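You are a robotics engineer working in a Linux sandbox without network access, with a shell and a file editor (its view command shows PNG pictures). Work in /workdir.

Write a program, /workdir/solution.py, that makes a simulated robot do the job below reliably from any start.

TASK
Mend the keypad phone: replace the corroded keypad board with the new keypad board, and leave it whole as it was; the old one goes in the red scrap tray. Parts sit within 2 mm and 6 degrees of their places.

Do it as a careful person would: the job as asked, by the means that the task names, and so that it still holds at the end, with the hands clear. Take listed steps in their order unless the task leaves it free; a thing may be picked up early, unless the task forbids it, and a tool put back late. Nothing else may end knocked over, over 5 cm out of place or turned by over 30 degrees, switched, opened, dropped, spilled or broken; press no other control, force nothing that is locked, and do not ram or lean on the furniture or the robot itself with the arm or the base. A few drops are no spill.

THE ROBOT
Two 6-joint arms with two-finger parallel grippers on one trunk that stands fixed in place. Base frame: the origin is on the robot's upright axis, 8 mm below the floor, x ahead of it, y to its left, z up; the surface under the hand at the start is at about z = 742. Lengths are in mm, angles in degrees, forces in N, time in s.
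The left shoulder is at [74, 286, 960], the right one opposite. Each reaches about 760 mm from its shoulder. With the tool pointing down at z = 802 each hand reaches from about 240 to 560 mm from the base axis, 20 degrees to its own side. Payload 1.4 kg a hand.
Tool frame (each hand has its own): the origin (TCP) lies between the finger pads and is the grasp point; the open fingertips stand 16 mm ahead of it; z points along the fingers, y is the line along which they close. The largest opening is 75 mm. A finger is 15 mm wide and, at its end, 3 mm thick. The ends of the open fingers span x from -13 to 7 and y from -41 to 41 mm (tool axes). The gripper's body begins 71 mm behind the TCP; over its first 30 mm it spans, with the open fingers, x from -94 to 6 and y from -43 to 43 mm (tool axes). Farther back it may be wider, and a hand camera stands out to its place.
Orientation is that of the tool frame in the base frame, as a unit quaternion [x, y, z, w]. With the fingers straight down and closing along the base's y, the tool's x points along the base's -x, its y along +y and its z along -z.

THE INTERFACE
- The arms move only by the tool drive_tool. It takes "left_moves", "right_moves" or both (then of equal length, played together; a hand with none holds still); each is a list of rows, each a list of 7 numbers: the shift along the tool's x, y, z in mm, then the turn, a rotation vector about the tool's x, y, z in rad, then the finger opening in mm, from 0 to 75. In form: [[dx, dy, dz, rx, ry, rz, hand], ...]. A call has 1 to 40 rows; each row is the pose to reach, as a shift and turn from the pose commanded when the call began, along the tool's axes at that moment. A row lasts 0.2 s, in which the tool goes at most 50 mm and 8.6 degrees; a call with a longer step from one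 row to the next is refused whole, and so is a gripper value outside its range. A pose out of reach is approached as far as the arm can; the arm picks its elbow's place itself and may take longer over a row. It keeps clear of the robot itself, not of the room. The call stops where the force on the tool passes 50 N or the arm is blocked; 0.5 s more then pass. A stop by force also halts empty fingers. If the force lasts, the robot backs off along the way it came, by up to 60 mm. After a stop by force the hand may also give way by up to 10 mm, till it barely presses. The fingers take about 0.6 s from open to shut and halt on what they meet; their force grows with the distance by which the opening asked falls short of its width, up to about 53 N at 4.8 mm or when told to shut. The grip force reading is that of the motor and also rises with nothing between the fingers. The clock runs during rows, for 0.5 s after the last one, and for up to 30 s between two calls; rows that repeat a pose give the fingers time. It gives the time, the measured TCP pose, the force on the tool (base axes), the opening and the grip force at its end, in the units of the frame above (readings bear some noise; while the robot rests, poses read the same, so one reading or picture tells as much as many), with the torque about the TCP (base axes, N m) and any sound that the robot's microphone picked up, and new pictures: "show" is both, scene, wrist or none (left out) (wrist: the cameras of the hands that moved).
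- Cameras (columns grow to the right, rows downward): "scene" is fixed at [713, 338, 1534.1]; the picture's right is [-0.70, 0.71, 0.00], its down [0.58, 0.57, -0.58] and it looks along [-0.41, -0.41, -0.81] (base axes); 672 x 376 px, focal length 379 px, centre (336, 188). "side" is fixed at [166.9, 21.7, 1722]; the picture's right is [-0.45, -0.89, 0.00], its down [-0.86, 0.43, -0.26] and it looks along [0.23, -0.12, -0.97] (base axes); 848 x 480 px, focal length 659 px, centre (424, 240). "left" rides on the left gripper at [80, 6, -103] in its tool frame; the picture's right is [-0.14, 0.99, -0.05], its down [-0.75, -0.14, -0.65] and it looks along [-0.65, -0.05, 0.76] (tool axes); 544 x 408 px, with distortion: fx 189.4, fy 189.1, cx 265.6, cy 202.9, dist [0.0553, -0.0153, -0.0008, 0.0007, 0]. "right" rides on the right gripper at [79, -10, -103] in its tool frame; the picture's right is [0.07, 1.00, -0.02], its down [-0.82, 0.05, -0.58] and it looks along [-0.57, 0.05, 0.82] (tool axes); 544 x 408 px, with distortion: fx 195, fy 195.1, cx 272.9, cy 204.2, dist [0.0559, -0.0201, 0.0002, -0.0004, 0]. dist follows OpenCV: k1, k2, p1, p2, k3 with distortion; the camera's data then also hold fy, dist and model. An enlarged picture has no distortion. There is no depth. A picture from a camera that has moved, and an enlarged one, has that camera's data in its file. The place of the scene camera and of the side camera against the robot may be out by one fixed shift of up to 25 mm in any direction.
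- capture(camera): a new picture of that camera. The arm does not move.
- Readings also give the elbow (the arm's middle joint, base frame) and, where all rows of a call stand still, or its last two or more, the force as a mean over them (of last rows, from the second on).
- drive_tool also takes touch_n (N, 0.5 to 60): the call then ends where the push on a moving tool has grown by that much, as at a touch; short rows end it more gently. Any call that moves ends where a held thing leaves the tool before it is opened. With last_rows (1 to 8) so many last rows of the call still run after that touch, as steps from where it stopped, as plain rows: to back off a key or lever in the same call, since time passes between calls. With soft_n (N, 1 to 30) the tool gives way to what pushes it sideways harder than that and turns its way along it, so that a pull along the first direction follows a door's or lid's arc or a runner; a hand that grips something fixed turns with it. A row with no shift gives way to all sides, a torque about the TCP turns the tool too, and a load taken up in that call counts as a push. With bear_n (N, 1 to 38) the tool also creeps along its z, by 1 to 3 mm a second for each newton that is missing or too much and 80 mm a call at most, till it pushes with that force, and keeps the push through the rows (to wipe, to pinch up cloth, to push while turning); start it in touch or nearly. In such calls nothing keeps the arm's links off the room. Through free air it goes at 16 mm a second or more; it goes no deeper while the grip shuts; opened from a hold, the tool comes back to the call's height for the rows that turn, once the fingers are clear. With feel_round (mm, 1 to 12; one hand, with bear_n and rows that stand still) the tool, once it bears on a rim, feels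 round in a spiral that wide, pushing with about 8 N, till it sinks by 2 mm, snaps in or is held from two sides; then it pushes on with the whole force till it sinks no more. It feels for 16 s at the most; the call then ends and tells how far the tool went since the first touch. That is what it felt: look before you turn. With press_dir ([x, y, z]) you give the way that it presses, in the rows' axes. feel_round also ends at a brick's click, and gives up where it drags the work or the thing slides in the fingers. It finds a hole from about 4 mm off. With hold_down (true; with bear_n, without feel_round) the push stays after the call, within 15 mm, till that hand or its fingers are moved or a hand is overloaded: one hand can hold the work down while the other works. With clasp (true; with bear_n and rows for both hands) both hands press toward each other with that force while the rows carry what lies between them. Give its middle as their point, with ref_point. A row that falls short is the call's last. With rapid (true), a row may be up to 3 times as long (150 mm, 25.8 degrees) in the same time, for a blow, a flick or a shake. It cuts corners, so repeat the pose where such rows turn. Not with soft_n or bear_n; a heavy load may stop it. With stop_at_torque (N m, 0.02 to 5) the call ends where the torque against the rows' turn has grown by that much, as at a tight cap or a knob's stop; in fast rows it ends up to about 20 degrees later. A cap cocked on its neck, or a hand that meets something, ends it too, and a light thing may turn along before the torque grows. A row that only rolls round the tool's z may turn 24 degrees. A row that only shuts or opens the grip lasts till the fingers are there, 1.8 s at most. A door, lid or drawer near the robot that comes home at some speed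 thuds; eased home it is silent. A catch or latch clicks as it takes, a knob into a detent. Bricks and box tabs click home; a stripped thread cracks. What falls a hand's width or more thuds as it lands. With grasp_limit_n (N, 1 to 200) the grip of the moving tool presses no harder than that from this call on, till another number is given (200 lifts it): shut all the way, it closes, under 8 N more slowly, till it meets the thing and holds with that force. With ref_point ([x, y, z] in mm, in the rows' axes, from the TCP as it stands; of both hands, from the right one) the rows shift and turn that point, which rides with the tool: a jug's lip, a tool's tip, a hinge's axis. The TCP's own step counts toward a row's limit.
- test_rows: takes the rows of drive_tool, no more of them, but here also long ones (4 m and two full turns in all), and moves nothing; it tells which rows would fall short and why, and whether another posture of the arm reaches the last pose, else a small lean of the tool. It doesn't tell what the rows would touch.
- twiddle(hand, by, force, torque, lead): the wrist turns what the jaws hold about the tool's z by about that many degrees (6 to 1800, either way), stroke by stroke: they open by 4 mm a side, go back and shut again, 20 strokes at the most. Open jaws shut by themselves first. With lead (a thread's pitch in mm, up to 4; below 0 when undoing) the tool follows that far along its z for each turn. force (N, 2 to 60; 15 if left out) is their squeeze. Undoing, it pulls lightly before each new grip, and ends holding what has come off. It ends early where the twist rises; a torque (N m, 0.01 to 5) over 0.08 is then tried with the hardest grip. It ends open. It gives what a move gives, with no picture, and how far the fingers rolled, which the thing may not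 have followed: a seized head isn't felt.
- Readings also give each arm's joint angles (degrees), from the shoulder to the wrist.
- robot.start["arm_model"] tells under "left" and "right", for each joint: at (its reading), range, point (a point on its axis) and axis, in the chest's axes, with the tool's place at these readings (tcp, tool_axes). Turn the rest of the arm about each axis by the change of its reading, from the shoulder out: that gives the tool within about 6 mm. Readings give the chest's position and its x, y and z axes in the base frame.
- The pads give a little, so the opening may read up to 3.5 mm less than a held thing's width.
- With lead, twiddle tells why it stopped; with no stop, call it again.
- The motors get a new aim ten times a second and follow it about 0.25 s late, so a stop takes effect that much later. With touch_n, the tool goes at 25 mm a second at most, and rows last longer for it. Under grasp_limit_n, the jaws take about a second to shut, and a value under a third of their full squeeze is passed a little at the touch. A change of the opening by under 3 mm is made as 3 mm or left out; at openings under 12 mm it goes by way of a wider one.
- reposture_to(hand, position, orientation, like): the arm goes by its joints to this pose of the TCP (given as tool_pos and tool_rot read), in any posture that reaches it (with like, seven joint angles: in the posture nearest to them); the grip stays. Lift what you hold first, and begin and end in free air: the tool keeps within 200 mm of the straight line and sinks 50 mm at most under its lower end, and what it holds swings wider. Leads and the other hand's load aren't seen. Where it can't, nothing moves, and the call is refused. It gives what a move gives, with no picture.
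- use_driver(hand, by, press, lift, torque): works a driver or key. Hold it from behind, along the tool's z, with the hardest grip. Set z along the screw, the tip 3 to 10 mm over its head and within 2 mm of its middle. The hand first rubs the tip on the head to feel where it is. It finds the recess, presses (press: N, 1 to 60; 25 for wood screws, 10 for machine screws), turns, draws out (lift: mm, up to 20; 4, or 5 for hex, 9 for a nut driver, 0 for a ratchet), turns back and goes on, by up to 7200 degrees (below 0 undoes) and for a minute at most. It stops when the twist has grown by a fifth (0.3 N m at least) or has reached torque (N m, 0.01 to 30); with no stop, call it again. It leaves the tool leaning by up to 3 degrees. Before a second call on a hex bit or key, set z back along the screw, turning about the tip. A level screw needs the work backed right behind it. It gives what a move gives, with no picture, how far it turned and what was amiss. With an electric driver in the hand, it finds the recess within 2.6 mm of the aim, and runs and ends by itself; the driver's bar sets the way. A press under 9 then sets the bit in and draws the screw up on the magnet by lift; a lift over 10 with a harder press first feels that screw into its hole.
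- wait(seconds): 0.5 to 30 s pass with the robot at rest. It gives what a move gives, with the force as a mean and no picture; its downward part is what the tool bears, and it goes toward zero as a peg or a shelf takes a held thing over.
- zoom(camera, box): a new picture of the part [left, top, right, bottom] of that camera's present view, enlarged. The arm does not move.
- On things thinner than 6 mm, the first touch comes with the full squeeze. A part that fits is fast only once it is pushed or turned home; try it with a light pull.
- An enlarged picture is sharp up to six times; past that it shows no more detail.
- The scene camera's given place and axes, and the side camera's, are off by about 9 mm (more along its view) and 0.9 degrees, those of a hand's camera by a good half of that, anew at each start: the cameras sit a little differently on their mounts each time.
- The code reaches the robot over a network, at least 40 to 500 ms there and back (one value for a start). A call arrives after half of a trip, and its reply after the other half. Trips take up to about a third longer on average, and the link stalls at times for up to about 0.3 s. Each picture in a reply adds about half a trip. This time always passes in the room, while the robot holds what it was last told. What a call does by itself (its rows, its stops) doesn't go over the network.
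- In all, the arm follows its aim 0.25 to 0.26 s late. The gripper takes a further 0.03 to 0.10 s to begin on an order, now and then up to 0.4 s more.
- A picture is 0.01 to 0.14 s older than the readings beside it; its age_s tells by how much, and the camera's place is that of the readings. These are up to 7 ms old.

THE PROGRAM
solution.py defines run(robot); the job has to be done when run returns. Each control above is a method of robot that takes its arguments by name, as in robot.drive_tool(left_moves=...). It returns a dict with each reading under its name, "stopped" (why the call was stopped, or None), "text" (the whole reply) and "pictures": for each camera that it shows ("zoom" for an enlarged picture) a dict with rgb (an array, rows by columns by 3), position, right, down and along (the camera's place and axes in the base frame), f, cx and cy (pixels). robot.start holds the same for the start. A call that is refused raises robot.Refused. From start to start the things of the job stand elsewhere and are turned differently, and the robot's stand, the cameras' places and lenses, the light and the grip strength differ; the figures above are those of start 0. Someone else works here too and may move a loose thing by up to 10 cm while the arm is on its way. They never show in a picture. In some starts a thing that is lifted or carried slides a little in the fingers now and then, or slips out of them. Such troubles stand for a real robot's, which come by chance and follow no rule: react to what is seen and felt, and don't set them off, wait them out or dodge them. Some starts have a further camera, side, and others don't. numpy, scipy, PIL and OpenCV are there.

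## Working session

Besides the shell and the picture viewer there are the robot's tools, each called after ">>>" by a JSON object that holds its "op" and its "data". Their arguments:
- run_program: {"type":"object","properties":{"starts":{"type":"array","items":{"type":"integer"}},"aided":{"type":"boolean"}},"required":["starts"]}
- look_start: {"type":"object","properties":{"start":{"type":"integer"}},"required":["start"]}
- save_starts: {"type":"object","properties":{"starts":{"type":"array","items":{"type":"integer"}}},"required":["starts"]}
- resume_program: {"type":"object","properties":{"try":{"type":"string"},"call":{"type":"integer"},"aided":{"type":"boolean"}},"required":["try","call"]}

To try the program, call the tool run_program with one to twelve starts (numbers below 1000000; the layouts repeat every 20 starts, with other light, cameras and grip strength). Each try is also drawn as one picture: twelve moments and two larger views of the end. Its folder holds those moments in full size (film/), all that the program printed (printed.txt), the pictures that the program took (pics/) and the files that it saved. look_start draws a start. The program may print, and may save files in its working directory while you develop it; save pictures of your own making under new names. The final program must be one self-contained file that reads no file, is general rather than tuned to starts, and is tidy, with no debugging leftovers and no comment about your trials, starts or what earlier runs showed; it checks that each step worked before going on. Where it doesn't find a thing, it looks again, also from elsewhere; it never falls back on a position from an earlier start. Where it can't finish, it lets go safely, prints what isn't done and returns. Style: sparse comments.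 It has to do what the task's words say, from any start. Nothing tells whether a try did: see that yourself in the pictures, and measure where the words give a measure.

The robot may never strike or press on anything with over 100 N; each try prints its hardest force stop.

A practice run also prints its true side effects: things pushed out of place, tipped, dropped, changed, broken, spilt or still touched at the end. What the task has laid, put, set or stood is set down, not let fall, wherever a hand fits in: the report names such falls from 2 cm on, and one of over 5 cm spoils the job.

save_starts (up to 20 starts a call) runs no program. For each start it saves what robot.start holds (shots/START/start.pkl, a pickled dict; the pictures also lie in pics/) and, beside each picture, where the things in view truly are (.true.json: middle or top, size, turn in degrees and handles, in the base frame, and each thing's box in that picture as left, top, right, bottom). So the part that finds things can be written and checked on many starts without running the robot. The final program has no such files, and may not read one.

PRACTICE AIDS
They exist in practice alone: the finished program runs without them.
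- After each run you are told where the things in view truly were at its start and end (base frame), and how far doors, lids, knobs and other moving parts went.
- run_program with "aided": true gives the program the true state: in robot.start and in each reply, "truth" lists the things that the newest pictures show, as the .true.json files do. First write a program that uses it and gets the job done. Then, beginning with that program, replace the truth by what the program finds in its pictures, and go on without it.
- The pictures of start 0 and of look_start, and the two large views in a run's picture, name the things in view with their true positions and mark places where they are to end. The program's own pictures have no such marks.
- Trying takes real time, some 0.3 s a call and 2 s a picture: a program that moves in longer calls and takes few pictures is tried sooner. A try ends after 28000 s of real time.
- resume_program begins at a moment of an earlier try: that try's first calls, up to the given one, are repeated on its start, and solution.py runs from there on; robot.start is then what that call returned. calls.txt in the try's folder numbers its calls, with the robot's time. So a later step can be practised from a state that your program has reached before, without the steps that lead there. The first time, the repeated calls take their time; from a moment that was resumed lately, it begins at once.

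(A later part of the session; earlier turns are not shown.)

```bash
cd /workdir && md5sum solution.py && wc -l solution.py && python -c "import ast;ast.parse(open('solution.py').read());print('ok')" && cat st.sh && ls runs | tail -5
```

```text
087353b8b8a13aa130b0482d60b181dd  solution.py
1419 solution.py
ok
#!/bin/sh
# short status of a run: ./st.sh 025
for d in /workdir/runs/$1_*; do echo "== $(basename $d) $(grep -h '^   !!' $d/printed.txt | awk '{print $4"@"$2}' | grep -v None | tr '\n' ' ') $(grep -h '^END' $d/printed.txt)"; grep -h "^DROP\|^FOUND\|^Snag\|^Not done\|^The phone\|Error\|^CRASH" $d/printed.txt | grep -v "let go" | cut -c1-120 | uniq -c; done
054_start13
054_start17
054_start18
054_start7
054_start9
```

```bash
cd /workdir && sed -n 1,700p solution.py
```

```text
"""Replace the keypad board of the phone. Lengths are in mm, poses are 4 x 4 matrices."""
from contextlib import contextmanager, nullcontext, suppress
from itertools import islice, product

import cv2
import numpy as np
from scipy.optimize import least_squares
from scipy.spatial.transform import Rotation


class Trouble(Exception):
    pass


# ---------------------------------------------------------------- geometry

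def pose(p=(0, 0, 0), turn=(0, 0, 0)):
    T = np.eye(4)
    T[:3, :3] = cv2.Rodrigues(np.radians(turn))[0]
    T[:3, 3] = p
    return T


def flat(x=0.0, y=0.0, z=0.0, yaw=0.0):
    return pose((x, y, z), (0, 0, yaw))


def raised(T, by):
    return flat(z=by) @ T


def inv(T):
    out = np.eye(4)
    out[:3, :3] = T[:3, :3].T
    out[:3, 3] = -T[:3, :3].T @ T[:3, 3]
    return out


def apply(T, P):
    return np.asarray(P, float) @ T[:3, :3].T + T[:3, 3]


def scaled(T, factor):
    out = T.copy()
    out[:3, 3] *= factor
    return out


def rotvec(T):
    return Rotation.from_matrix(T[:3, :3]).as_rotvec()


def yaw_of(T):
    return np.degrees(np.arctan2(T[1, 0], T[0, 0]))


def tilt_of(T):
    return np.degrees(np.arccos(np.clip(T[2, 2], -1, 1)))


def levelled(T):
    return flat(*T[:3, 3], yaw_of(T))


def as_lying(T):
    return levelled(T) if tilt_of(T) < 3 else T


def wrap(angle):
    return (angle + 180) % 360 - 180


def gap(A, B):
    """Shift (mm) and turn (degrees) that lead from A to B, in A's axes."""
    D = inv(A) @ B
    return np.r_[D[:3, 3], np.degrees(rotvec(D))]


def nudged(T, d):
    return T @ pose(d[:3], d[3:])


def apart(A, B):
    return np.linalg.norm(A[:2, 3] - B[:2, 3])


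def corners(lo, hi):
    return np.array(list(product(*zip(lo, hi))), float)


def grid(*axes):
    return np.stack(np.meshgrid(*axes), -1).reshape(-1, len(axes))


# ---------------------------------------------------------------- what the things look like
# A shape is a table of edge points: place, tangent, outward normal, height of the wall below, tone.
# A tone weighs log R, G, B and strong redness so that the inside of the edge scores higher than the outside.
# Sizes are nominal, x points to the display end; the true scale is measured at run time.

DARK = (-1 / 3, -1 / 3, -1 / 3, 0)
PALE = (1, 0, 0, -1)
GREY = (1.4, -0.8, -0.6, -3)
RED = (1, -0.7, -0.3, 0)
ORANGE = (0.8, -0.3, -0.5, 0)
GOLD = (0.7, 0, -0.7, 0)
GREEN = (-0.4, 1.2, -0.8, 0)
OLIVE = (0.3, 0.85, -1, -1.5)


def line(a, b, z, tone, wall=0.0, step=2.0):
    a, d = np.array(a, float), np.subtract(b, a)
    n = max(1, round(np.linalg.norm(d) / step))
    tx, ty = d / np.linalg.norm(d)
    return [[*(a + d * (i + 0.5) / n), z, tx, ty, 0, ty, -tx, 0, wall, *tone] for i in range(n)]


def rect(x0, x1, y0, y1, z, tone, wall=0.0, r=1.0, step=2.0):
    sides = [((x0 + r, y0), (x1 - r, y0)), ((x1, y0 + r), (x1, y1 - r)),
             ((x1 - r, y1), (x0 + r, y1)), ((x0, y1 - r), (x0, y0 + r))]
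    return [row for a, b in sides for row in line(a, b, z, tone, wall, step)]


def disc(x, y, r, z, tone, n):
    turns = np.arange(n) * 2 * np.pi / n
    return [[x + r * c, y + r * s, z, -s, c, 0, c, s, 0, 0, *tone] for c, s in zip(np.cos(turns), np.sin(turns))]


def mirrored(rows):
    return [np.multiply(row, [sx, sy, 1] * 3 + [1] * 5) for row in rows for sx in (1, -1) for sy in (1, -1)]


def holder_shape():
    bracket = [((65, 14), (65, 31)), ((64, 32.15), (47, 32.15)), ((45.85, 31), (45.85, 27.5)), ((60.5, 13), (64, 13))]
    quarter = [row for a, b in bracket for row in line(a, b, 5.1, DARK, 5.1, 1)]
    quarter += line((42, 26), (0, 26), 6, DARK, 6, 3) + line((58.9, 0), (58.9, 11), 6, DARK, 6)
    return rect(-85.15, 85.15, -50.2, 50.2, 0, GREY, r=6, step=3) + mirrored(quarter)


def cover_shape():
    window = np.negative(ORANGE)
    return (rect(-59, 59, -26, 26, 18.1, ORANGE, 18.1, 7) + rect(-44.15, -2.45, -18, 18, 18.1, window, r=3)
            + rect(7.75, 40.55, -16.2, 16.2, 18.1, window, r=2))


def frame_shape():
    return rect(-56.25, 56.25, -22.35, 22.35, 3.4, PALE, 3.4, 4.5, 1.5) + mirrored(disc(51, 16.4, 1.65, 3.4, DARK, 10))


def call_keys_shape():
    return rect(12.4, 19.6, 6.3, 16.9, 9.7, GREEN, r=1.5, step=0.7) + rect(12.4, 19.6, -16.9, -6.3, 9.7, RED, r=1.5, step=0.7)


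def keypad_shape():
    rows, key = line((-22.3, 12), (-22.3, -12), 6.6, DARK, 6.6) + call_keys_shape(), np.negative(DARK)
    for x in (-16.4, -8.3, -0.2, 7.9):
        for y in (-11.6, 0, 11.6):
            rows += line((x + 3.6, y - 3.5), (x + 3.6, y + 3.5), 9.7, key, step=3.5)
        for y in (-5.8, 5.8):
            rows += line((x + 2, y - 0.5), (x - 2, y - 0.5), 9.7, key) + line((x - 2, y + 0.5), (x + 2, y + 0.5), 9.7, key)
    return rows


def display_shape():
    return rect(-12.9, 18, -15.9, 15.9, 6.1, DARK) + rect(-18.25, -14.35, -9.7, 9.7, 6.1, ORANGE)


def earpiece_shape():
    return rect(-4.15, 4.15, -8.05, 8.05, 6.3, GOLD, 5.2, 2.5, 0.5)


def board_shape(tone, pads=False):
    rows = rect(-54.2, 54.2, -21.3, 21.3, 3.2, tone, 3.2, 4)
    for patch in ((7.6, 31, -15.6, 15.6), (34.75, 44.5, 2.9, 12.6), (36.7, 40.6, -13.6, -1.9)):
        rows += rect(*patch, 3.35, np.negative(tone))
    for i, j in product(range(5 * pads), (-1, 0, 1)):
        rows += disc(-40.63 + 8.7 * i, 11.6 * j, 2.96, 3.35, RED, 4)
    return rows


def tray_shape():
    """Without the far end, so that it fits trays of any length."""
    return [row for a, b in (((-65, -48), (60, -48)), ((60, 48), (-65, 48)), ((-77, 36), (-77, -36)))
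            for row in line(a, b, 24, RED, 24)]


def finger_shape(opening):
    outline = np.array([(-40, 1.46, -25.8), (-6, -0.16, 14.1), (7, 0, 15.1), (7, 2.93, 16.2),
                        (7.6, 7.58, -12.2), (7.6, 17.58, -36)]) + (0, opening / 2, 0)
    normals = [(0, -1, 0), (0, -1, 0), (1, 0, 1), (0, 1, 0), (0, 1, 0)]
    rows = [[*(a + (b - a) * (i + 1) / (n + 1)), *((b - a) / np.linalg.norm(b - a)), *normal, 0, *DARK]
            for a, b, normal, n in zip(outline, outline[1:], normals, (16, 8, 6, 14, 10)) for i in range(n)]
    return np.vstack([rows, np.multiply(rows, [1, -1, 1] * 3 + [1] * 5)])


class Thing:
    """Its origin is the middle of its underside. seat: (x, z) of its place in the holder, or on the frame.
    tip: height of the fingertips when it is gripped. entry: how far over its seat it is free of the phone."""

    def __init__(self, name, shape, size, tone=None, seat=(0, 0), tip=0.0, entry=0.0, squeeze=15, riders=()):
        self.name, self.shape, self.size, self.tone = name, np.array(shape), np.array(size, float), tone
        self.seat, self.tip, self.entry, self.squeeze, self.riders = flat(seat[0], 0, seat[1]), tip, entry, squeeze, riders
        self.lo, self.hi = self.size * (-0.5, -0.5, 0), self.size * (0.5, 0.5, 1)
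        self.pose, self.lost, self.misses = None, False, 0

    def with_riders(self):
        return np.vstack([self.shape] + [r.shape + np.r_[r.seat[:3, 3], np.zeros(11)] for r in self.riders])

    def outline(self, margin=(0, 0)):
        """Points all over its underside, in its own axes."""
        x, y = self.hi[:2] + margin
        return grid(np.linspace(-x, x, 15), np.linspace(-y, y, 9), [0])

    def covers(self, P, margin=0):
        """How many of these points lie over or under it."""
        return np.all(np.abs(apply(inv(self.pose), P)[..., :2]) < self.hi[:2] + margin, axis=-1).sum()

    def off(self, goal):
        """How far its corners are from where they would be at the goal: sideways and in height."""
        C = corners(self.lo, self.hi)[::2]
        d = apply(inv(goal) @ self.pose, C) - C
        return np.linalg.norm(d[:, :2], axis=1).max(), np.abs(d[:, 2]).max()


# ---------------------------------------------------------------- pictures

def shades(rgb):
    log = np.log(rgb + 14)
    return np.concatenate([log, np.maximum(log[..., :1] - log[..., 1:2] - 0.25, 0)], -1)


class Picture:
    def __init__(self, data):
        self.rgb = np.ascontiguousarray(data["rgb"])
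        self.h, self.w = self.rgb.shape[:2]
        self.f = np.array([data["f"], data.get("fy", data["f"])])
        self.c = np.array([data["cx"], data["cy"]]) - 0.5
        self.dist = data.get("dist")
        self.pose = pose(data["position"])
        self.pose[:3, :3] = Rotation.from_matrix(np.c_[data["right"], data["down"], data["along"]]).as_matrix()
        self.smooth = cv2.GaussianBlur(self.rgb.astype(np.float32), (0, 0), 0.7)
        self.hidden = np.zeros((self.h, self.w), np.uint8)

    def project(self, P):
        xy = P[..., :2] / np.maximum(P[..., 2:], 1.0)
        if self.dist is not None:
            r2 = np.minimum((xy ** 2).sum(-1, keepdims=True), 3.3)
            xy = xy * (1 + self.dist[0] * r2 + self.dist[1] * r2 ** 2)
        return xy * self.f + self.c

    def sample(self, uv):
        return cv2.remap(self.smooth, uv.astype(np.float32), None, cv2.INTER_LINEAR, borderMode=cv2.BORDER_REPLICATE)

    def shows(self, uv):
        u, v = np.moveaxis(np.round(np.clip(uv, -9, 9999)).astype(int), -1, 0)
        inside = (u > 2) & (v > 2) & (u < self.w - 3) & (v < self.h - 3)
        return inside & (self.hidden[np.clip(v, 0, self.h - 1), np.clip(u, 0, self.w - 1)] == 0)

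    def hide(self, P):
        hull = cv2.convexHull(np.clip(self.project(P), -9999, 9999).astype(np.int32))
        cv2.fillConvexPoly(self.hidden, hull, 1)

    def colours(self, P):
        """The shades at a 2-d array of points in the room, and whether they are in view."""
        uv = self.project(apply(inv(self.pose), P))
        return shades(self.sample(uv)), self.shows(uv)


def blobs(pic, thing, table):
    """Poses of the patches on the table that have the thing's tone and size, the likeliest first."""
    cell, x0, y0 = 2.5, 50, -750
    X, Y = np.meshgrid(np.arange(x0, 800, cell), np.arange(y0, -y0, cell))
    colour, seen = pic.colours(np.stack([X, Y, np.full(X.shape, table + 6 + thing.size[2] / 2)], -1))
    if not seen.any():
        return []
    tone = colour @ thing.tone
    found = []
    for level in np.arange(np.percentile(tone[seen], 15), tone[seen].max(), 0.06):
        mask = cv2.morphologyEx(((tone > level) & seen).astype(np.uint8), cv2.MORPH_CLOSE, np.ones((3, 3), np.uint8))
        for contour in cv2.findContours(mask, cv2.RETR_LIST, cv2.CHAIN_APPROX_SIMPLE)[0]:
            (u, v), (a, b), yaw = cv2.minAreaRect(contour)
            ratio = (np.array([max(a, b), min(a, b)]) + 1) * cell / (np.sort(thing.size[:2])[::-1] + 0.4 * thing.size[2])
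            fill = -cv2.contourArea(contour, True) / (a * b + 1)
            if 0.75 < ratio[0] < 1.25 and 0.7 < ratio[1] < 1.45 and fill > 0.45:
                found.append((np.abs(np.log(ratio)) @ (2, 1) - fill, x0 + u * cell, y0 + v * cell, yaw + 90 * (a < b)))
    poses = []
    for _, x, y, yaw in sorted(found):
        T = flat(x, y, table + 6, yaw)
        if all(apart(T, other) > 12 for other in poses):
            poses.append(T)
    return poses[:4]


def looks_corroded(pic, T):
    """A sound board is much greener than its metal shield, a corroded one isn't."""
    places = [grid(np.linspace(*xs, 8), (-y, y), [3.2]) for xs, y in (((-45, 0), 19), ((10, 28), 9))]
    base, shield = np.median(pic.colours(apply(T, places))[0] @ (-1, 1, 0, 0), axis=1)
    return base - shield < 0.22


def shows_grille(pic, T):
    """The earpiece is plain gold but for the dark grille in its top."""
    places = [grid((-0.5, 0.5, 1.5), (-y, y), [6.3]) for y in (3, 7)]
    middle, rim = np.median(pic.colours(apply(T, places))[0][..., 0], axis=1)
    return rim - middle > 0.3


def shows_window(pic, T):
    """The frame's ends are much paler than the place of its display."""
    places = [grid(xs, (-11.5, 11.5), [3.4]) for xs in ((-53, -50, 50, 53), (18, 22, 26, 30))]
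    ends, window = np.median(pic.colours(apply(T, places))[0][..., 0], axis=1)
    return ends - window > 0.2


def behind_box(P, T, lo, hi):
    """Which points (camera frame) a box with pose T hides."""
    eye = inv(T)[:3, 3]
    ray = apply(inv(T), P) - eye
    ray[np.abs(ray) < 1e-9] = 1e-9
    a, b = (lo - eye) / ray, (hi - eye) / ray
    enter = np.minimum(a, b).max(1)
    return (enter < np.maximum(a, b).min(1)) & (enter < 1)


class Edges:
    """The edge points of a shape that a picture should show, and where they are found in it."""

    def __init__(self, pic, shape, T, boxes):
        eye = inv(T)[:3, 3]
        P = shape[:, 0:3].copy()
        wall_seen = ((eye - P) * shape[:, 6:9]).sum(1) > 0
        P[wall_seen, 2] -= shape[wall_seen, 9]
        C = apply(T, P)
        ok = pic.shows(pic.project(C)) & (C[:, 2] > 20)
        for box in boxes(T):
            ok &= ~behind_box(C, *box)
        self.pic, self.P, self.rows = pic, P[ok], shape[ok]
        self.uv = pic.project(C[ok])
        along = pic.project(apply(T, self.P + 0.1 * self.rows[:, 3:6])) - self.uv
        outward = pic.project(apply(T, self.P + 0.1 * self.rows[:, 6:9])) - self.uv
        self.along = along / (np.linalg.norm(along, axis=1, keepdims=True) + 1e-12)
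        normal = self.along[:, ::-1] * (1, -1)
        self.normal = normal * np.where((normal * outward).sum(1) < 0, -1, 1)[:, None]

    def profile(self, reach):
        """Along each normal: the offsets, the contrast in the edge's tone, and the plain slope."""
        s = np.arange(-reach - 1.5, reach + 1.51, 0.5)
        uv = self.uv[:, None] + self.normal[:, None] * s[:, None]
        rgb = sum(self.pic.sample(uv + k * self.along[:, None]) for k in (-1.5, 0, 1.5)) / 3
        tone = (shades(rgb) * self.rows[:, None, 10:]).sum(-1)
        slope = np.linalg.norm(rgb[:, 1:-5] + rgb[:, 2:-4] - rgb[:, 4:-2] - rgb[:, 5:-1], axis=-1)
        return s[3:-3], tone[:, :-6] - tone[:, 6:], slope

    def match(self, reach):
        s, contrast, slope = self.profile(reach)
        rows = np.arange(len(slope))
        k = (np.sqrt(np.clip(contrast, 0, None)) * np.exp(-0.7 * (s / reach) ** 2)).argmax(1)
        j = np.clip((slope * (np.abs(s - s[k][:, None]) < 1.1)).argmax(1), 1, len(s) - 2)
        a, b, c = slope[rows, j - 1], slope[rows, j], slope[rows, j + 1]
        offset = s[j] + 0.5 * np.clip((a - c) / np.minimum(2 * (a - 2 * b + c), -1e-6), -1, 1)
        self.target = self.uv + self.normal * offset[:, None]
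        self.weight = np.clip((contrast[rows, k] - 0.04) / 0.08, 0, 1) * (k > 0) * (k < len(s) - 1)

    def misfit(self, T):
        return ((self.pic.project(apply(T, self.P)) - self.target) * self.normal).sum(1)

    def jacobian(self, T):
        moved = [self.pic.project(apply(nudged(T, d), self.P)) - self.uv for d in np.eye(6) * 0.01]
        return (np.array(moved) * self.normal).sum(-1).T * 100


def coarse_fit(pic, shape, T, reach, boxes, turning):
    """The best of many shifts and turns of the shape, by the votes of its edge points."""
    e = Edges(pic, shape, T, boxes)
    if len(e.P) < 16:
        return T
    per_mm = pic.f[0] / np.linalg.norm(T[:3, 3])
    s, contrast, _ = e.profile(np.ceil(2.2 * reach * per_mm))
    width = int(reach * per_mm / 6) * 2 + 1
< truncated lines 379-390 >
... gives, for a pose of the shape, what may stand in front of it."""
    prior = T
    while reach > 1.5:
        T = coarse_fit(pic, shape, T, reach, boxes, slack[5] > 2)
        reach /= 2.2
    for span, noise in ((7, 2.5), (5, 1.5), (4, 0.9), (3, 0.6), (3, 0.5)):
        e = Edges(pic, shape, T, boxes)
        if len(e.P) < max(16, 0.15 * len(shape)):
            return prior, 0.0
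        e.match(span)
        J = e.jacobian(T)
        hold = (3 * noise / np.array(slack, float)) ** 2
        for _ in range(4):
            r = e.misfit(T)
            JW = J.T * (e.weight / (1 + (r / noise) ** 2))
            T = nudged(T, -np.linalg.solve(JW @ J + np.diag(hold), JW @ r + hold * gap(prior, T)))
    good = (np.abs(r) < 1.2) & (e.weight > 0)
    lengthwise = np.abs(e.rows[:, 6]) < 0.7
    return T, min((good[some].sum() + 1) / (some.sum() + 2) for some in (lengthwise, ~lengthwise))


# ---------------------------------------------------------------- the arms

DOWN = pose(turn=(0, 180, 0))
FINGERTIP = np.array([7.0, 0, 16])
FINGER_HEEL = np.array([-6.0, 0, 14])
FINGER_HULL = np.array([(8.5, -1, 17.5), (8.5, 4.5, 17.5), (-7, -1, 17.5), (-7, 4.5, 17.5),
                        (9, -1, -55), (9, 27, -55), (-70, -1, -55), (-70, 27, -55)])
BODY = (-94, -50, -80), (6, 50, -66)
CAMERA_HULL = grid(np.linspace(68, 105, 7), (-18, 18), np.linspace(-130, -92, 7))
HAND_HULL = np.vstack([CAMERA_HULL, corners(*BODY), FINGERTIP])
WRIST = np.array([-44.0, 0, -240])
SHELF = (168, 855)  # front and top of the robot's own platform
JOINTS = [0, 1, 3, 4, 5, 6]
STIFFNESS = np.array([80, 80, 80, 10, 10, 10]) * 1000.0  # N mm / rad
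# Swinging the command to and fro across each joint's friction lets the joint creep to the middle.
SHAKE = np.radians([0.5, 1.4, -0.9, 0.6, 0.8, 0.8])
FADE = np.linspace(1.4, 0.3, 14)


def grasp_pose(tip, lean=0, flip=0):
    """The tool's pose over a thing, with the lowest corner of the fingertips at the height tip."""
    T = pose((0.12 * lean - 6, 0, 0), (0, -lean, 0)) @ DOWN @ pose(-FINGERTIP)
    return flat(z=tip - min(apply(T, FINGER_HEEL)[2], 0), yaw=flip) @ T


def off_shelf(T):
    """The nearest pose in which the hand is clear of the platform."""
    depths = SHELF - apply(T, HAND_HULL)[:, ::2]
    x, z = depths[np.all(depths > 0, axis=1)].max(axis=0, initial=0)
    return (flat(x) if x < z else flat(z=z)) @ T


class Chain:
    def __init__(self, start, name):
        model, axes, origin = start["arm_model"][name], np.array(start["chest axes"]), np.array(start["chest position"])
        self.q0 = np.radians(model["at"])[JOINTS]
        self.points = np.array(model["point"])[JOINTS] @ axes + origin
        self.axes = np.array(model["axis"])[JOINTS] @ axes
        self.axes /= np.linalg.norm(self.axes, axis=1, keepdims=True)
        self.tool = pose(np.array(model["tcp"]) @ axes + origin)
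        self.tool[:3, :3] = Rotation.from_matrix((np.array(model["tool_axes"]) @ axes).T).as_matrix()
        self.limits = np.array(model["range"], float)[JOINTS]
        self.limits[2, 0] = 32  # the elbow stays bent

    def forward(self, q):
        T, points, axes = np.eye(4), [], []
        for point, axis, angle in zip(self.points, self.axes, np.degrees(q - self.q0)):
            points.append(apply(T, point))
            axes.append(T[:3, :3] @ axis)
            turn = pose(turn=axis * angle)
            turn[:3, 3] = point - turn[:3, :3] @ point
            T = T @ turn
        T = T @ self.tool
        return T, np.hstack([np.cross(axes, T[:3, 3] - points), axes]).T

    def inverse(self, T, q):
        for _ in range(20):
            now, J = self.forward(q)
            step = np.linalg.lstsq(J, np.r_[T[:3, 3] - now[:3, 3], rotvec(T @ inv(now))], rcond=None)[0]
            size = np.abs(step).max()
            q = q + step * 0.5 / max(size, 0.5)
            if size < 1e-4:
                return q
        raise Trouble("a pose is out of reach")

    def allows(self, q):
        T = self.forward(q)[0]
        at_pedestal = np.linalg.norm(apply(T, HAND_HULL)[:, :2] - self.points[0, :2], axis=1).min() < 70
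        margin = (np.degrees(q)[:, None] - self.limits) * (1, -1)
        return margin.min() > 6 and np.allclose(off_shelf(T), T) and not at_pedestal

    def bearing(self, T):
        """The direction from the shoulder to the tool, and the tool's heading against it."""
        x, y = T[:2, 3] - self.points[0, :2]
        direction = np.degrees(np.arctan2(y, x))
        return direction, wrap(yaw_of(T @ DOWN) - direction)


class Hand:
    """aim is the reading at which the arm would settle; offsets turn read joint angles into true ones."""

    def __init__(self, robot, name):
        self.robot, self.name, self.side = robot, name, 1 if name == "left" else -1
        self.chain = Chain(robot.start, name)
        self.q, self.offsets = self.chain.q0, np.zeros(6)
        self.note(robot.start)
        self.aim, self.opening = self.reading, 75
        self.lens = Picture(robot.start["pictures"][name])
        self.eye = inv(self.reading) @ self.lens.pose
        self.held = self.grip = None
        self.load, self.unloaded = np.zeros(3), self.aim
        self.parked = False

    def note(self, reply):
        self.reading = pose(reply[self.name + "_tool_pos"])
        self.reading[:3, :3] = Rotation.from_quat(reply[self.name + "_tool_rot"]).as_matrix()
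        self.q = self.chain.inverse(self.reading, np.radians(reply[self.name + "_joint angles"])[JOINTS])
        self.width = reply[self.name + "_gripper_width"]

    @property
    def tool(self):
        return self.chain.forward(self.q + self.offsets)[0]

    @property
    def camera(self):
        return self.tool @ self.eye

    def anchor(self, tool):
        self.offsets = self.chain.inverse(tool, self.q) - self.q

    def wound(self, q, force):
        """The command at which the soft joints, held at q, push with this force."""
        return q + force @ self.chain.forward(q + self.offsets)[1][:3] / STIFFNESS

    def reaches(self, T, force=None):
        direction, heading = self.chain.bearing(T)
        if abs(heading) > 135 or np.linalg.norm(apply(T, WRIST) - self.chain.points[1]) > 530:
            return False
        try:
            q = self.chain.inverse(T, np.radians([direction, 25, 100, 55, 90, -heading])) - self.offsets
        except Trouble:
            return False
        return self.chain.allows(q) and (force is None or self.chain.allows(self.wound(q, force)))

    def send(self, poses, **options):
        for i in range(0, len(poses), 40):
            steps = [inv(self.aim) @ T for T in poses[i:i + 40]]
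            rows = [[float(v) for v in (*D[:3, 3], *rotvec(D), self.opening)] for D in steps]
            try:
                reply = self.robot.drive_tool(**{self.name + "_moves": rows}, **options)
            except self.robot.Refused as refusal:
                raise Trouble(f"a move was refused: {refusal}") from refusal
            self.note(reply)
            if reply["stopped"]:
                self.aim, self.load = self.reading, np.zeros(3)
                raise Trouble(f"the {self.name} arm {reply['stopped']}")
            if "out of reach" in reply["text"]:
                self.relax()
                raise Trouble(f"the {self.name} arm fell short")
            self.aim = poses[i + len(rows) - 1]

    def relax(self):
        """Makes the present pose the commanded one."""
        self.aim, self.load = self.reading, np.zeros(3)
        with suppress(self.robot.Refused):
            self.note(self.robot.reposture_to(hand=self.name, position=self.aim[:3, 3].tolist(),
                                              orientation=Rotation.from_matrix(self.aim[:3, :3]).as_quat().tolist(),
                                              like=np.insert(np.degrees(self.q), 2, 0).tolist()))

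    def path(self, A, B, step, turn):
        """A straight path that turns the way round that the wrist allows."""
        yaws = [sum(self.chain.bearing(T)) for T in (A, B)]
        first, last = (inv(flat(*T[:3, 3], yaw)) @ T for T, yaw in zip((A, B), yaws))
        tilt, shift = gap(first, last), B[:3, 3] - A[:3, 3]
        n = int(max(np.linalg.norm(shift) / step, (abs(yaws[1] - yaws[0]) + np.linalg.norm(tilt)) / min(step, turn))) + 1
        ease = [t * t * (3 - 2 * t) for t in np.arange(1, n + 1) / n]
        return [flat(*(A[:3, 3] + t * shift), yaws[0] + t * (yaws[1] - yaws[0])) @ nudged(first, t * tilt) for t in ease]

    def go(self, *targets, step=25, settle=False, shake=False, touching=False):
        """Moves the tool through true poses. Returns how far it stays above its aim."""
        q = self.chain.inverse(self.aim, self.q) + self.offsets
        joints = []
        for A, B in zip((self.chain.forward(q)[0], *targets), targets):
            for T in self.path(A, B, step, 2.5 if shake else 5):
                q = self.chain.inverse(T, q)
                joints.append(q - self.offsets)
        swing = [FADE[0] * shake] * len(joints)
        if settle or shake:
            swing += [*FADE, 0]
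            joints += joints[-1:] * (len(FADE) + 1)
        self.parked = False
        signs = (-1) ** np.arange(len(joints))[::-1]
        self.send([off_shelf(self.chain.forward(q + SHAKE * a)[0]) for q, a in zip(joints, signs * swing)])
        short = self.reading[2, 3] - self.aim[2, 3]
        miss = gap(self.aim, self.reading)
        if not touching and np.linalg.norm(miss[:3]) > 15:
            self.aim = self.reading
        elif not touching and (settle or shake):
            self.aim = nudged(self.aim, 0.5 * miss)
        return short

    def bear(self, force):
        """Presses with this force on what the fingertips touch."""
        if not self.load.any():
            self.unloaded = self.aim
        q = self.chain.inverse(self.unloaded, self.q)
        forces = np.linspace(self.load, force, int(np.linalg.norm(force - self.load) / 2) + 2)
        self.load = forces[-1]
        self.send([self.chain.forward(self.wound(q, f))[0] for f in (*forces, self.load)])

    def fingers(self, opening, **options):
        self.opening = min(opening, 75)
        self.send([self.aim] * 2, **options)

    def masked(self, pic):
        pic.pose = self.camera
        for side in (1, -1):
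            pic.hide(apply(inv(self.eye), (FINGER_HULL + (0, self.width / 2, 0)) * (1, side, 1)))
        pic.hide(apply(inv(self.eye), corners(*BODY)))
        return pic

    def wide_view(self):
        pic = self.masked(Picture(self.robot.capture(camera=self.name)["pictures"][self.name]))
        if self.held:
            pic.hide(apply(inv(self.eye) @ self.grip, corners(self.held.lo - 3, self.held.hi + 3)))
        return pic

    def zoom(self, points):
        """An enlarged picture of these points in the room."""
        size = np.array([self.lens.w, self.lens.h])
        uv = np.clip(self.lens.project(apply(inv(self.camera), points)), 0, size)
        half = size * np.clip((np.ptp(uv, axis=0) / size).max(), 0.18, 1) / 2
        middle = np.clip((uv.min(0) + uv.max(0)) / 2, half, size - half)
        box = [int(round(v)) for v in (*(middle - half), *(middle + half))]
        return Picture(self.robot.zoom(camera=self.name, box=box)["pictures"]["zoom"])

    def calibrate_eye(self):
        """Finds where the camera truly sits from the outline of the open fingers."""
        pic = self.zoom(apply(self.tool, corners((-25, -55, -15), (20, 55, 25))))
        T, quality = fit(pic, finger_shape(self.opening), inv(self.eye), 14, slack=(10, 10, 10, 0.6, 0.6, 0.6))
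        if quality > 0.6:
            self.eye = inv(T)
        return quality > 0.6


# ---------------------------------------------------------------- where things are

PLATE = 8        # thickness of the holder's plate
SURE = 0.62      # share of edge points that a fit needs
ROOM = (10, 18)  # free margin round a thing: at its ends, and at its sides for the fingers
LEANS = (0, 5, -5, 10, -10, 15, -15, 20, -20, 25, 30, 35, -25, -30, -35)


class Bench:
    def __init__(self, robot):
        self.robot = robot
        self.hands = [Hand(robot, "left"), Hand(robot, "right")]
        self.holder = Thing("phone holder", holder_shape(), (170, 100, 0))
        self.cover = Thing("front cover", cover_shape(), (118, 52, 18.1), ORANGE, (0, 6.55), 4, 22, 45)
        self.keypad = Thing("keypad", keypad_shape(), (44, 38.5, 6.5), DARK, (-23, 3.4), 0.8, 8, 2)
        self.display = Thing("display", display_shape(), (39, 35, 6), DARK, (22.4, 3.4), 0.8, 8, 8)
        self.earpiece = Thing("earpiece", earpiece_shape(), (8, 16, 6), GOLD, (50.1, 3.4), 3, 8, 8)
        riders = [self.keypad, self.display, self.earpiece]
        self.frame = Thing("mid frame", frame_shape(), (112, 44, 3.4), GREY, (0, 12.3), -2, 10, 18, riders)
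        self.old = Thing("corroded board", board_shape(OLIVE), (108, 42, 3.2), OLIVE, (0, 9), -1.3, 13, 18)
        self.new = Thing("new board", board_shape(GREEN, True), (108, 42, 3.2), GREEN, (0, 9), -1.3, 13, 18)
        self.tray = Thing("scrap tray", tray_shape(), (154, 96, 24), RED)
        self.rest = Thing("board rest", [], (115, 100, 8))
        self.parts = [self.cover, self.frame, self.old, self.new]
        self.table = 740.0  # a rough figure until the holder has been seen
        self.scale = 1.0
        self.views, self.sightings, self.touches = [], [], []
        self.last_picture = None

    def seat(self, part):
        base = self.frame.pose if part in self.frame.riders else self.holder.pose
        return base @ scaled(part.seat, self.scale)

    def local(self, T):
        return (inv(self.holder.pose) @ T)[:3, 3]

    def besides(self, part):
        return [t for t in (self.holder, self.tray, self.rest, *self.parts) if t is not part and t.pose is not None]

    # -------- getting about

    def other(self, hand):
        return self.hands[hand is self.hands[0]]

    def nearer_first(self, place):
        return sorted(self.hands, key=lambda hand: -hand.side * place[1, 3])

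    def park(self, hand):
        if not hand.parked:
            self.travel(hand, flat(250, 400 * hand.side, self.table + 190) @ DOWN, alone=False)
            hand.parked = True

    def travel(self, hand, target, alone=True, settle=False):
        """Rises, crosses in front of the leaflet that stands behind the phone, and comes down on the target."""
        if alone:
            self.park(self.other(hand))
        lowest = self.table + 80
        if hand.held:
            lowest = self.carry_height(hand.held) + (target[2, 3] - (target @ hand.grip)[2, 3])
        ends = [raised(T, max(0, lowest - T[2, 3])) for T in (hand.tool, target)]
        way = []
        if apart(*ends) > 25 or np.abs(gap(*ends)[3:]).max() > 12:
            lanes = ([self.drawn_back(T, x) for x in (40, 65, 90)] for T in ends if apart(*ends) > 60)
            way = [ends[0], *(next(filter(hand.reaches, lane), lane[0]) for lane in lanes), ends[1]]
        hand.go(*way, target, step=18 if hand.held else 30, settle=settle)
```

>>> {"op": "run_program", "data": {"starts": [80,81,82,83,84,85,86,87,88,89]}}

```text
start 80: the program ran to its end; ended at 634 s after 233 calls; force stops 0; side effects: none; picture: runs/055_start80/film.png
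truly, at the start (base frame, mm): new keypad board middle [394.0, -358.0, 752.0], turned 97.0 degrees; grey rubber keypad middle [374.0, -99.0, 772.0], turned -101.0 degrees; small phone display middle [420.0, -108.0, 770.0], turned -101.0 degrees; black back shell middle [398.0, -104.0, 759.0], turned -101.0 degrees; orange front cover middle [398.0, -104.0, 766.0], turned -101.0 degrees; scrap top [499.0, 174.0, 746.0], turned -106.0 degrees; narrow board rest middle [389.0, -360.0, 746.0], turned -90.0 degrees; red scrap tray middle [499.0, 174.0, 755.0], turned -106.0 degrees; leaflet middle [632.0, -152.0, 877.0], turned -102.0 degrees
truly, at the end (base frame, mm): new keypad board middle [397.0, -104.0, 761.0], turned -101.0 degrees; white mid frame middle [397.0, -104.0, 766.0], turned -101.0 degrees; grey rubber keypad middle [374.0, -100.0, 772.0], turned -101.0 degrees; small phone display middle [420.0, -108.0, 770.0], turned -101.0 degrees; gold earpiece middle [448.0, -114.0, 770.0], turned -101.0 degrees; black back shell middle [398.0, -104.0, 759.0], turned -101.0 degrees; orange front cover middle [398.0, -104.0, 766.0], turned -101.0 degrees; corroded keypad board middle [501.0, 175.0, 748.0], turned -106.0 degrees; scrap top [499.0, 174.0, 746.0], turned -106.0 degrees; narrow board rest middle [389.0, -360.0, 746.0], turned -90.0 degrees; coiled cable middle [470.0, 638.0, 913.0]; red scrap tray middle [499.0, 174.0, 755.0], turned -106.0 degrees
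The phone is mended and the corroded board is in the scrap tray.

start 81: the program ran to its end; ended at 600 s after 241 calls; force stops 0; side effects: none; picture: runs/055_start81/film.png
truly, at the start (base frame, mm): new keypad board middle [455.0, -299.0, 746.0], turned -54.0 degrees; grey rubber keypad middle [370.0, 7.0, 764.0], turned -91.0 degrees; small phone display middle [415.0, 6.0, 762.0], turned -91.0 degrees; black back shell middle [393.0, 7.0, 753.0], turned -91.0 degrees; orange front cover middle [393.0, 7.0, 759.0], turned -91.0 degrees; scrap top [437.0, 322.0, 740.0], turned -70.0 degrees; narrow board rest middle [459.0, -298.0, 740.0], turned -48.0 degrees; red scrap tray middle [437.0, 322.0, 749.0], turned -70.0 degrees; leaflet middle [694.0, 16.0, 875.0], turned -89.0 degrees
truly, at the end (base frame, mm): new keypad board middle [393.0, 6.0, 754.0], turned -91.0 degrees; grey rubber keypad middle [370.0, 6.0, 764.0], turned -90.0 degrees; small phone display middle [415.0, 6.0, 762.0], turned -90.0 degrees; black back shell middle [393.0, 7.0, 753.0], turned -91.0 degrees; orange front cover middle [393.0, 7.0, 759.0], turned -90.0 degrees; corroded keypad board middle [439.0, 322.0, 742.0], turned -70.0 degrees; scrap top [437.0, 322.0, 740.0], turned -70.0 degrees; red scrap tray middle [437.0, 322.0, 749.0], turned -70.0 degrees; narrow board rest middle [459.0, -298.0, 740.0], turned -48.0 degrees; coiled cable middle [368.0, 713.0, 907.0]; privacy film pack middle [136.0, -671.0, 644.0], turned -1.0 degrees; screen glass pack middle [131.0, -702.0, 646.0], turned -2.0 degrees
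The phone is mended and the corroded board is in the scrap tray.

start 82: the program ran to its end; ended at 579 s after 222 calls; force stops 0; side effects: none; picture: runs/055_start82/film.png
truly, at the start (base frame, mm): new keypad board middle [523.0, -307.0, 746.0], turned 98.0 degrees; grey rubber keypad middle [323.0, -42.0, 764.0], turned -91.0 degrees; small phone display middle [367.0, -43.0, 763.0], turned -91.0 degrees; black back shell middle [345.0, -42.0, 753.0], turned -91.0 degrees; orange front cover middle [345.0, -42.0, 759.0], turned -91.0 degrees; scrap top [461.0, 188.0, 740.0], turned -106.0 degrees; red scrap tray middle [461.0, 188.0, 749.0], turned -106.0 degrees; leaflet middle [647.0, -30.0, 871.0], turned -93.0 degrees; narrow board rest middle [519.0, -308.0, 740.0], turned -109.0 degrees
truly, at the end (base frame, mm): new keypad board middle [346.0, -42.0, 754.0], turned -91.0 degrees; white mid frame middle [346.0, -42.0, 759.0], turned -91.0 degrees; grey rubber keypad middle [323.0, -43.0, 764.0], turned -91.0 degrees; small phone display middle [367.0, -43.0, 763.0], turned -91.0 degrees; gold earpiece middle [395.0, -43.0, 763.0], turned -91.0 degrees; black back shell middle [345.0, -42.0, 753.0], turned -91.0 degrees; orange front cover middle [345.0, -42.0, 759.0], turned -91.0 degrees; corroded keypad board middle [462.0, 188.0, 742.0], turned -106.0 degrees; scrap top [463.0, 188.0, 740.0], turned -106.0 degrees; coiled cable middle [307.0, 678.0, 907.0]; narrow board rest middle [519.0, -308.0, 740.0], turned -109.0 degrees; red scrap tray middle [463.0, 188.0, 749.0], turned -106.0 degrees
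The phone is mended and the corroded board is in the scrap tray.

start 83: the program ran to its end; ended at 541 s after 218 calls; force stops 0; side effects: none; picture: runs/055_start83/film.png
truly, at the start (base frame, mm): new keypad board middle [573.0, -173.0, 741.0], turned 90.0 degrees; grey rubber keypad middle [386.0, 85.0, 760.0], turned -85.0 degrees; small phone display middle [432.0, 89.0, 759.0], turned -85.0 degrees; black back shell middle [410.0, 87.0, 748.0], turned -85.0 degrees; orange front cover middle [410.0, 87.0, 755.0], turned -85.0 degrees; scrap top [501.0, 401.0, 736.0], turned -107.0 degrees; red scrap tray middle [501.0, 401.0, 744.0], turned -107.0 degrees; narrow board rest middle [569.0, -178.0, 736.0], turned -90.0 degrees; leaflet middle [680.0, 105.0, 865.0], turned -76.0 degrees
truly, at the end (base frame, mm): new keypad board middle [410.0, 87.0, 750.0], turned -85.0 degrees; grey rubber keypad middle [387.0, 85.0, 760.0], turned -85.0 degrees; small phone display middle [432.0, 89.0, 759.0], turned -85.0 degrees; black back shell middle [410.0, 87.0, 748.0], turned -85.0 degrees; orange front cover middle [410.0, 87.0, 755.0], turned -85.0 degrees; corroded keypad board middle [502.0, 404.0, 738.0], turned -107.0 degrees; scrap top [502.0, 406.0, 736.0], turned -107.0 degrees; red scrap tray middle [502.0, 406.0, 744.0], turned -107.0 degrees; privacy film pack middle [219.0, -612.0, 640.0], turned 5.0 degrees; screen glass pack middle [217.0, -643.0, 640.0], turned 4.0 degrees; earpiece pack middle [212.0, -675.0, 629.0], turned 5.0 degrees; privacy film pack middle [234.0, -701.0, 635.0], turned 4.0 degrees; lens guard pack middle [231.0, -730.0, 633.0], turned 5.0 degrees; narrow board rest middle [569.0, -178.0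, 736.0], turned -90.0 degrees
The phone is mended and the corroded board is in the scrap tray.

start 84: the program ran to its end; ended at 601 s after 243 calls; force stops 0; side effects: none; picture: runs/055_start84/film.png
truly, at the start (base frame, mm): new keypad board middle [321.0, -403.0, 753.0], turned -95.0 degrees; grey rubber keypad middle [269.0, -70.0, 772.0], turned -95.0 degrees; small phone display middle [314.0, -74.0, 770.0], turned -95.0 degrees; black back shell middle [292.0, -72.0, 760.0], turned -95.0 degrees; orange front cover middle [292.0, -72.0, 767.0], turned -95.0 degrees; scrap top [400.0, 220.0, 747.0], turned -148.0 degrees; red scrap tray middle [400.0, 220.0, 755.0], turned -148.0 degrees; narrow board rest middle [327.0, -401.0, 748.0], turned -95.0 degrees; leaflet middle [516.0, -99.0, 870.0], turned -102.0 degrees
truly, at the end (base frame, mm): new keypad board middle [293.0, -72.0, 762.0], turned -95.0 degrees; white mid frame middle [293.0, -72.0, 766.0], turned -95.0 degrees; grey rubber keypad middle [270.0, -69.0, 772.0], turned -95.0 degrees; small phone display middle [314.0, -74.0, 770.0], turned -95.0 degrees; gold earpiece middle [342.0, -76.0, 770.0], turned -94.0 degrees; black back shell middle [292.0, -72.0, 760.0], turned -95.0 degrees; orange front cover middle [292.0, -72.0, 767.0], turned -95.0 degrees; corroded keypad board middle [402.0, 216.0, 749.0], turned -148.0 degrees; scrap top [400.0, 220.0, 747.0], turned -148.0 degrees; narrow board rest middle [327.0, -401.0, 748.0], turned -95.0 degrees; red scrap tray middle [400.0, 220.0, 755.0], turned -148.0 degrees; leaflet middle [516.0, -99.0, 870.0], turned -102.0 degrees
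Snag: the right arm stopped in row 24 (right hand): the held thing left the tool; the commanded pose is now the measured one.
The phone is mended and the corroded board is in the scrap tray.

start 85: the program ran to its end; ended at 561 s after 232 calls; force stops 0; side effects: none; picture: runs/055_start85/film.png
truly, at the start (base frame, mm): new keypad board middle [520.0, -190.0, 736.0], turned -75.0 degrees; grey rubber keypad middle [457.0, -71.0, 754.0], turned -79.0 degrees; small phone display middle [500.0, -63.0, 752.0], turned -79.0 degrees; black back shell middle [479.0, -67.0, 742.0], turned -79.0 degrees; orange front cover middle [479.0, -67.0, 749.0], turned -79.0 degrees; scrap top [517.0, 303.0, 730.0], turned -95.0 degrees; narrow board rest middle [515.0, -192.0, 730.0], turned -45.0 degrees; red scrap tray middle [517.0, 303.0, 738.0], turned -95.0 degrees; leaflet middle [751.0, -25.0, 858.0], turned -77.0 degrees
truly, at the end (base frame, mm): new keypad board middle [480.0, -66.0, 744.0], turned -79.0 degrees; grey rubber keypad middle [458.0, -71.0, 754.0], turned -80.0 degrees; small phone display middle [500.0, -64.0, 752.0], turned -79.0 degrees; black back shell middle [479.0, -67.0, 742.0], turned -79.0 degrees; orange front cover middle [479.0, -67.0, 749.0], turned -80.0 degrees; corroded keypad board middle [523.0, 302.0, 732.0], turned -95.0 degrees; scrap top [520.0, 305.0, 730.0], turned -94.0 degrees; coiled cable middle [299.0, 667.0, 897.0]; red scrap tray middle [520.0, 305.0, 738.0], turned -94.0 degrees; narrow board rest middle [515.0, -192.0, 730.0], turned -45.0 degrees
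truly, parts that move: top drawer slides from 0 (shut) to 475 (open) mm: 0 at the start, 0 to 0 on the way, 0 at the end
The phone is mended and the corroded board is in the scrap tray.

start 86: the program ran to its end; ended at 618 s after 239 calls; force stops 0; side effects: none; picture: runs/055_start86/film.png
truly, at the start (base frame, mm): new keypad board middle [479.0, -320.0, 752.0], turned 113.0 degrees; grey rubber keypad middle [299.0, -40.0, 770.0], turned -96.0 degrees; small phone display middle [342.0, -45.0, 768.0], turned -96.0 degrees; black back shell middle [321.0, -43.0, 759.0], turned -96.0 degrees; orange front cover middle [321.0, -43.0, 765.0], turned -96.0 degrees; scrap top [452.0, 287.0, 747.0], turned -102.0 degrees; leaflet middle [577.0, -57.0, 872.0], turned -102.0 degrees; narrow board rest middle [475.0, -318.0, 747.0], turned -93.0 degrees; red scrap tray middle [452.0, 287.0, 755.0], turned -102.0 degrees
truly, at the end (base frame, mm): new keypad board middle [322.0, -43.0, 760.0], turned -96.0 degrees; white mid frame middle [321.0, -43.0, 765.0], turned -96.0 degrees; grey rubber keypad middle [299.0, -41.0, 770.0], turned -96.0 degrees; small phone display middle [342.0, -45.0, 768.0], turned -95.0 degrees; gold earpiece middle [369.0, -48.0, 768.0], turned -96.0 degrees; black back shell middle [321.0, -43.0, 758.0], turned -96.0 degrees; orange front cover middle [321.0, -43.0, 765.0], turned -96.0 degrees; corroded keypad board middle [455.0, 286.0, 748.0], turned -102.0 degrees; scrap top [452.0, 287.0, 747.0], turned -102.0 degrees; narrow board rest middle [475.0, -318.0, 747.0], turned -93.0 degrees; red scrap tray middle [452.0, 287.0, 755.0], turned -102.0 degrees; coiled cable middle [417.0, 711.0,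 914.0]; bottom right small parts cabinet drawer middle [573.0, 670.0, 937.0], slid to 0.0 (shut 0.0, open 125.0); third right small parts cabinet drawer middle [573.0, 670.0, 1010.0], slid to 0.0 (shut 0.0, open 125.0)
truly, parts that move: bottom right small parts cabinet drawer slides from 0 (shut) to 125 (open) mm: 0 at the start, 0 to 0 on the way, 0 at the end; third right small parts cabinet drawer slides from 0 (shut) to 125 (open) mm: 0 at the start, 0 to 0 on the way, 0 at the end; second right small parts cabinet drawer slides from 0 (shut) to 125 (open) mm: 0 at the start, 0 to 0 on the way, 0 at the end
Snag: the grip on the corroded board is 49.1 mm wide.
The phone is mended and the corroded board is in the scrap tray.

start 87: the program ran to its end; ended at 585 s after 236 calls; force stops 0; side effects: none; picture: runs/055_start87/film.png
truly, at the start (base frame, mm): new keypad board middle [313.0, -505.0, 743.0], turned 113.0 degrees; grey rubber keypad middle [326.0, -189.0, 762.0], turned -102.0 degrees; small phone display middle [371.0, -199.0, 760.0], turned -102.0 degrees; black back shell middle [349.0, -194.0, 750.0], turned -102.0 degrees; orange front cover middle [349.0, -194.0, 756.0], turned -102.0 degrees; scrap top [511.0, 106.0, 737.0], turned -111.0 degrees; narrow board rest middle [315.0, -502.0, 737.0], turned -52.0 degrees; red scrap tray middle [511.0, 106.0, 745.0], turned -111.0 degrees; leaflet middle [598.0, -229.0, 866.0], turned -105.0 degrees
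truly, at the end (base frame, mm): new keypad board middle [350.0, -195.0, 751.0], turned -102.0 degrees; white mid frame middle [349.0, -195.0, 756.0], turned -102.0 degrees; grey rubber keypad middle [326.0, -190.0, 762.0], turned -102.0 degrees; small phone display middle [371.0, -200.0, 760.0], turned -102.0 degrees; gold earpiece middle [399.0, -205.0, 760.0], turned -102.0 degrees; black back shell middle [349.0, -194.0, 750.0], turned -102.0 degrees; orange front cover middle [349.0, -194.0, 756.0], turned -102.0 degrees; corroded keypad board middle [511.0, 107.0, 739.0], turned -111.0 degrees; scrap top [511.0, 106.0, 737.0], turned -111.0 degrees; narrow board rest middle [315.0, -502.0, 737.0], turned -52.0 degrees; leaflet middle [598.0, -229.0, 866.0], turned -105.0 degrees; red scrap tray middle [511.0, 106.0, 745.0], turned -111.0 degrees; top drawer middle [573.0, 658.0, 777.0], slid to 0.0 (shut 0.0, open 475.0)
truly, parts that move: top drawer slides from 0 (shut) to 475 (open) mm: 0 at the start, 0 to 0 on the way, 0 at the end
Snag: the tray isn't where it was.
The phone is mended and the corroded board is in the scrap tray.

start 88: the program ran to its end; ended at 594 s after 217 calls; force stops 0; side effects: none; picture: runs/055_start88/film.png
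truly, at the start (base frame, mm): new keypad board middle [443.0, -297.0, 743.0], turned 96.0 degrees; grey rubber keypad middle [353.0, -17.0, 761.0], turned -93.0 degrees; small phone display middle [398.0, -19.0, 759.0], turned -93.0 degrees; black back shell middle [376.0, -18.0, 749.0], turned -93.0 degrees; orange front cover middle [376.0, -18.0, 756.0], turned -93.0 degrees; scrap top [447.0, 312.0, 737.0], turned -143.0 degrees; narrow board rest middle [441.0, -300.0, 737.0], turned -113.0 degrees; red scrap tray middle [447.0, 312.0, 745.0], turned -143.0 degrees; leaflet middle [621.0, -8.0, 859.0], turned -91.0 degrees
truly, at the end (base frame, mm): new keypad board middle [376.0, -18.0, 751.0], turned -93.0 degrees; grey rubber keypad middle [354.0, -17.0, 761.0], turned -93.0 degrees; small phone display middle [398.0, -19.0, 759.0], turned -93.0 degrees; black back shell middle [376.0, -18.0, 749.0], turned -93.0 degrees; orange front cover middle [376.0, -18.0, 756.0], turned -93.0 degrees; corroded keypad board middle [450.0, 310.0, 738.0], turned -143.0 degrees; scrap top [447.0, 312.0, 737.0], turned -143.0 degrees; red scrap tray middle [447.0, 312.0, 745.0], turned -143.0 degrees; narrow board rest middle [442.0, -298.0, 737.0], turned -112.0 degrees; privacy film pack middle [90.0, -684.0, 640.0], turned -3.0 degrees; screen glass pack middle [84.0, -714.0, 642.0], turned -4.0 degrees
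The phone is mended and the corroded board is in the scrap tray.

start 89: the program ran to its end; ended at 571 s after 215 calls; force stops 0; side effects: none; picture: runs/055_start89/film.png
truly, at the start (base frame, mm): new keypad board middle [455.0, -394.0, 742.0], turned -100.0 degrees; grey rubber keypad middle [321.0, -40.0, 760.0], turned -104.0 degrees; small phone display middle [364.0, -51.0, 758.0], turned -104.0 degrees; black back shell middle [343.0, -46.0, 748.0], turned -104.0 degrees; orange front cover middle [343.0, -46.0, 754.0], turned -104.0 degrees; scrap top [483.0, 225.0, 736.0], turned -155.0 degrees; leaflet middle [634.0, -104.0, 866.0], turned -108.0 degrees; narrow board rest middle [452.0, -390.0, 736.0], turned -99.0 degrees; red scrap tray middle [483.0, 225.0, 744.0], turned -155.0 degrees
truly, at the end (base frame, mm): new keypad board middle [343.0, -46.0, 750.0], turned -104.0 degrees; white mid frame middle [343.0, -46.0, 754.0], turned -104.0 degrees; grey rubber keypad middle [321.0, -41.0, 760.0], turned -104.0 degrees; small phone display middle [364.0, -51.0, 758.0], turned -104.0 degrees; gold earpiece middle [391.0, -58.0, 758.0], turned -104.0 degrees; black back shell middle [343.0, -46.0, 748.0], turned -104.0 degrees; orange front cover middle [343.0, -46.0, 754.0], turned -104.0 degrees; corroded keypad board middle [482.0, 226.0, 737.0], turned -155.0 degrees; scrap top [483.0, 226.0, 736.0], turned -155.0 degrees; narrow board rest middle [452.0, -390.0, 736.0], turned -99.0 degrees; red scrap tray middle [483.0, 226.0, 744.0], turned -155.0 degrees; coiled cable middle [556.0, 702.0, 903.0]
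The phone is mended and the corroded board is in the scrap tray.
```

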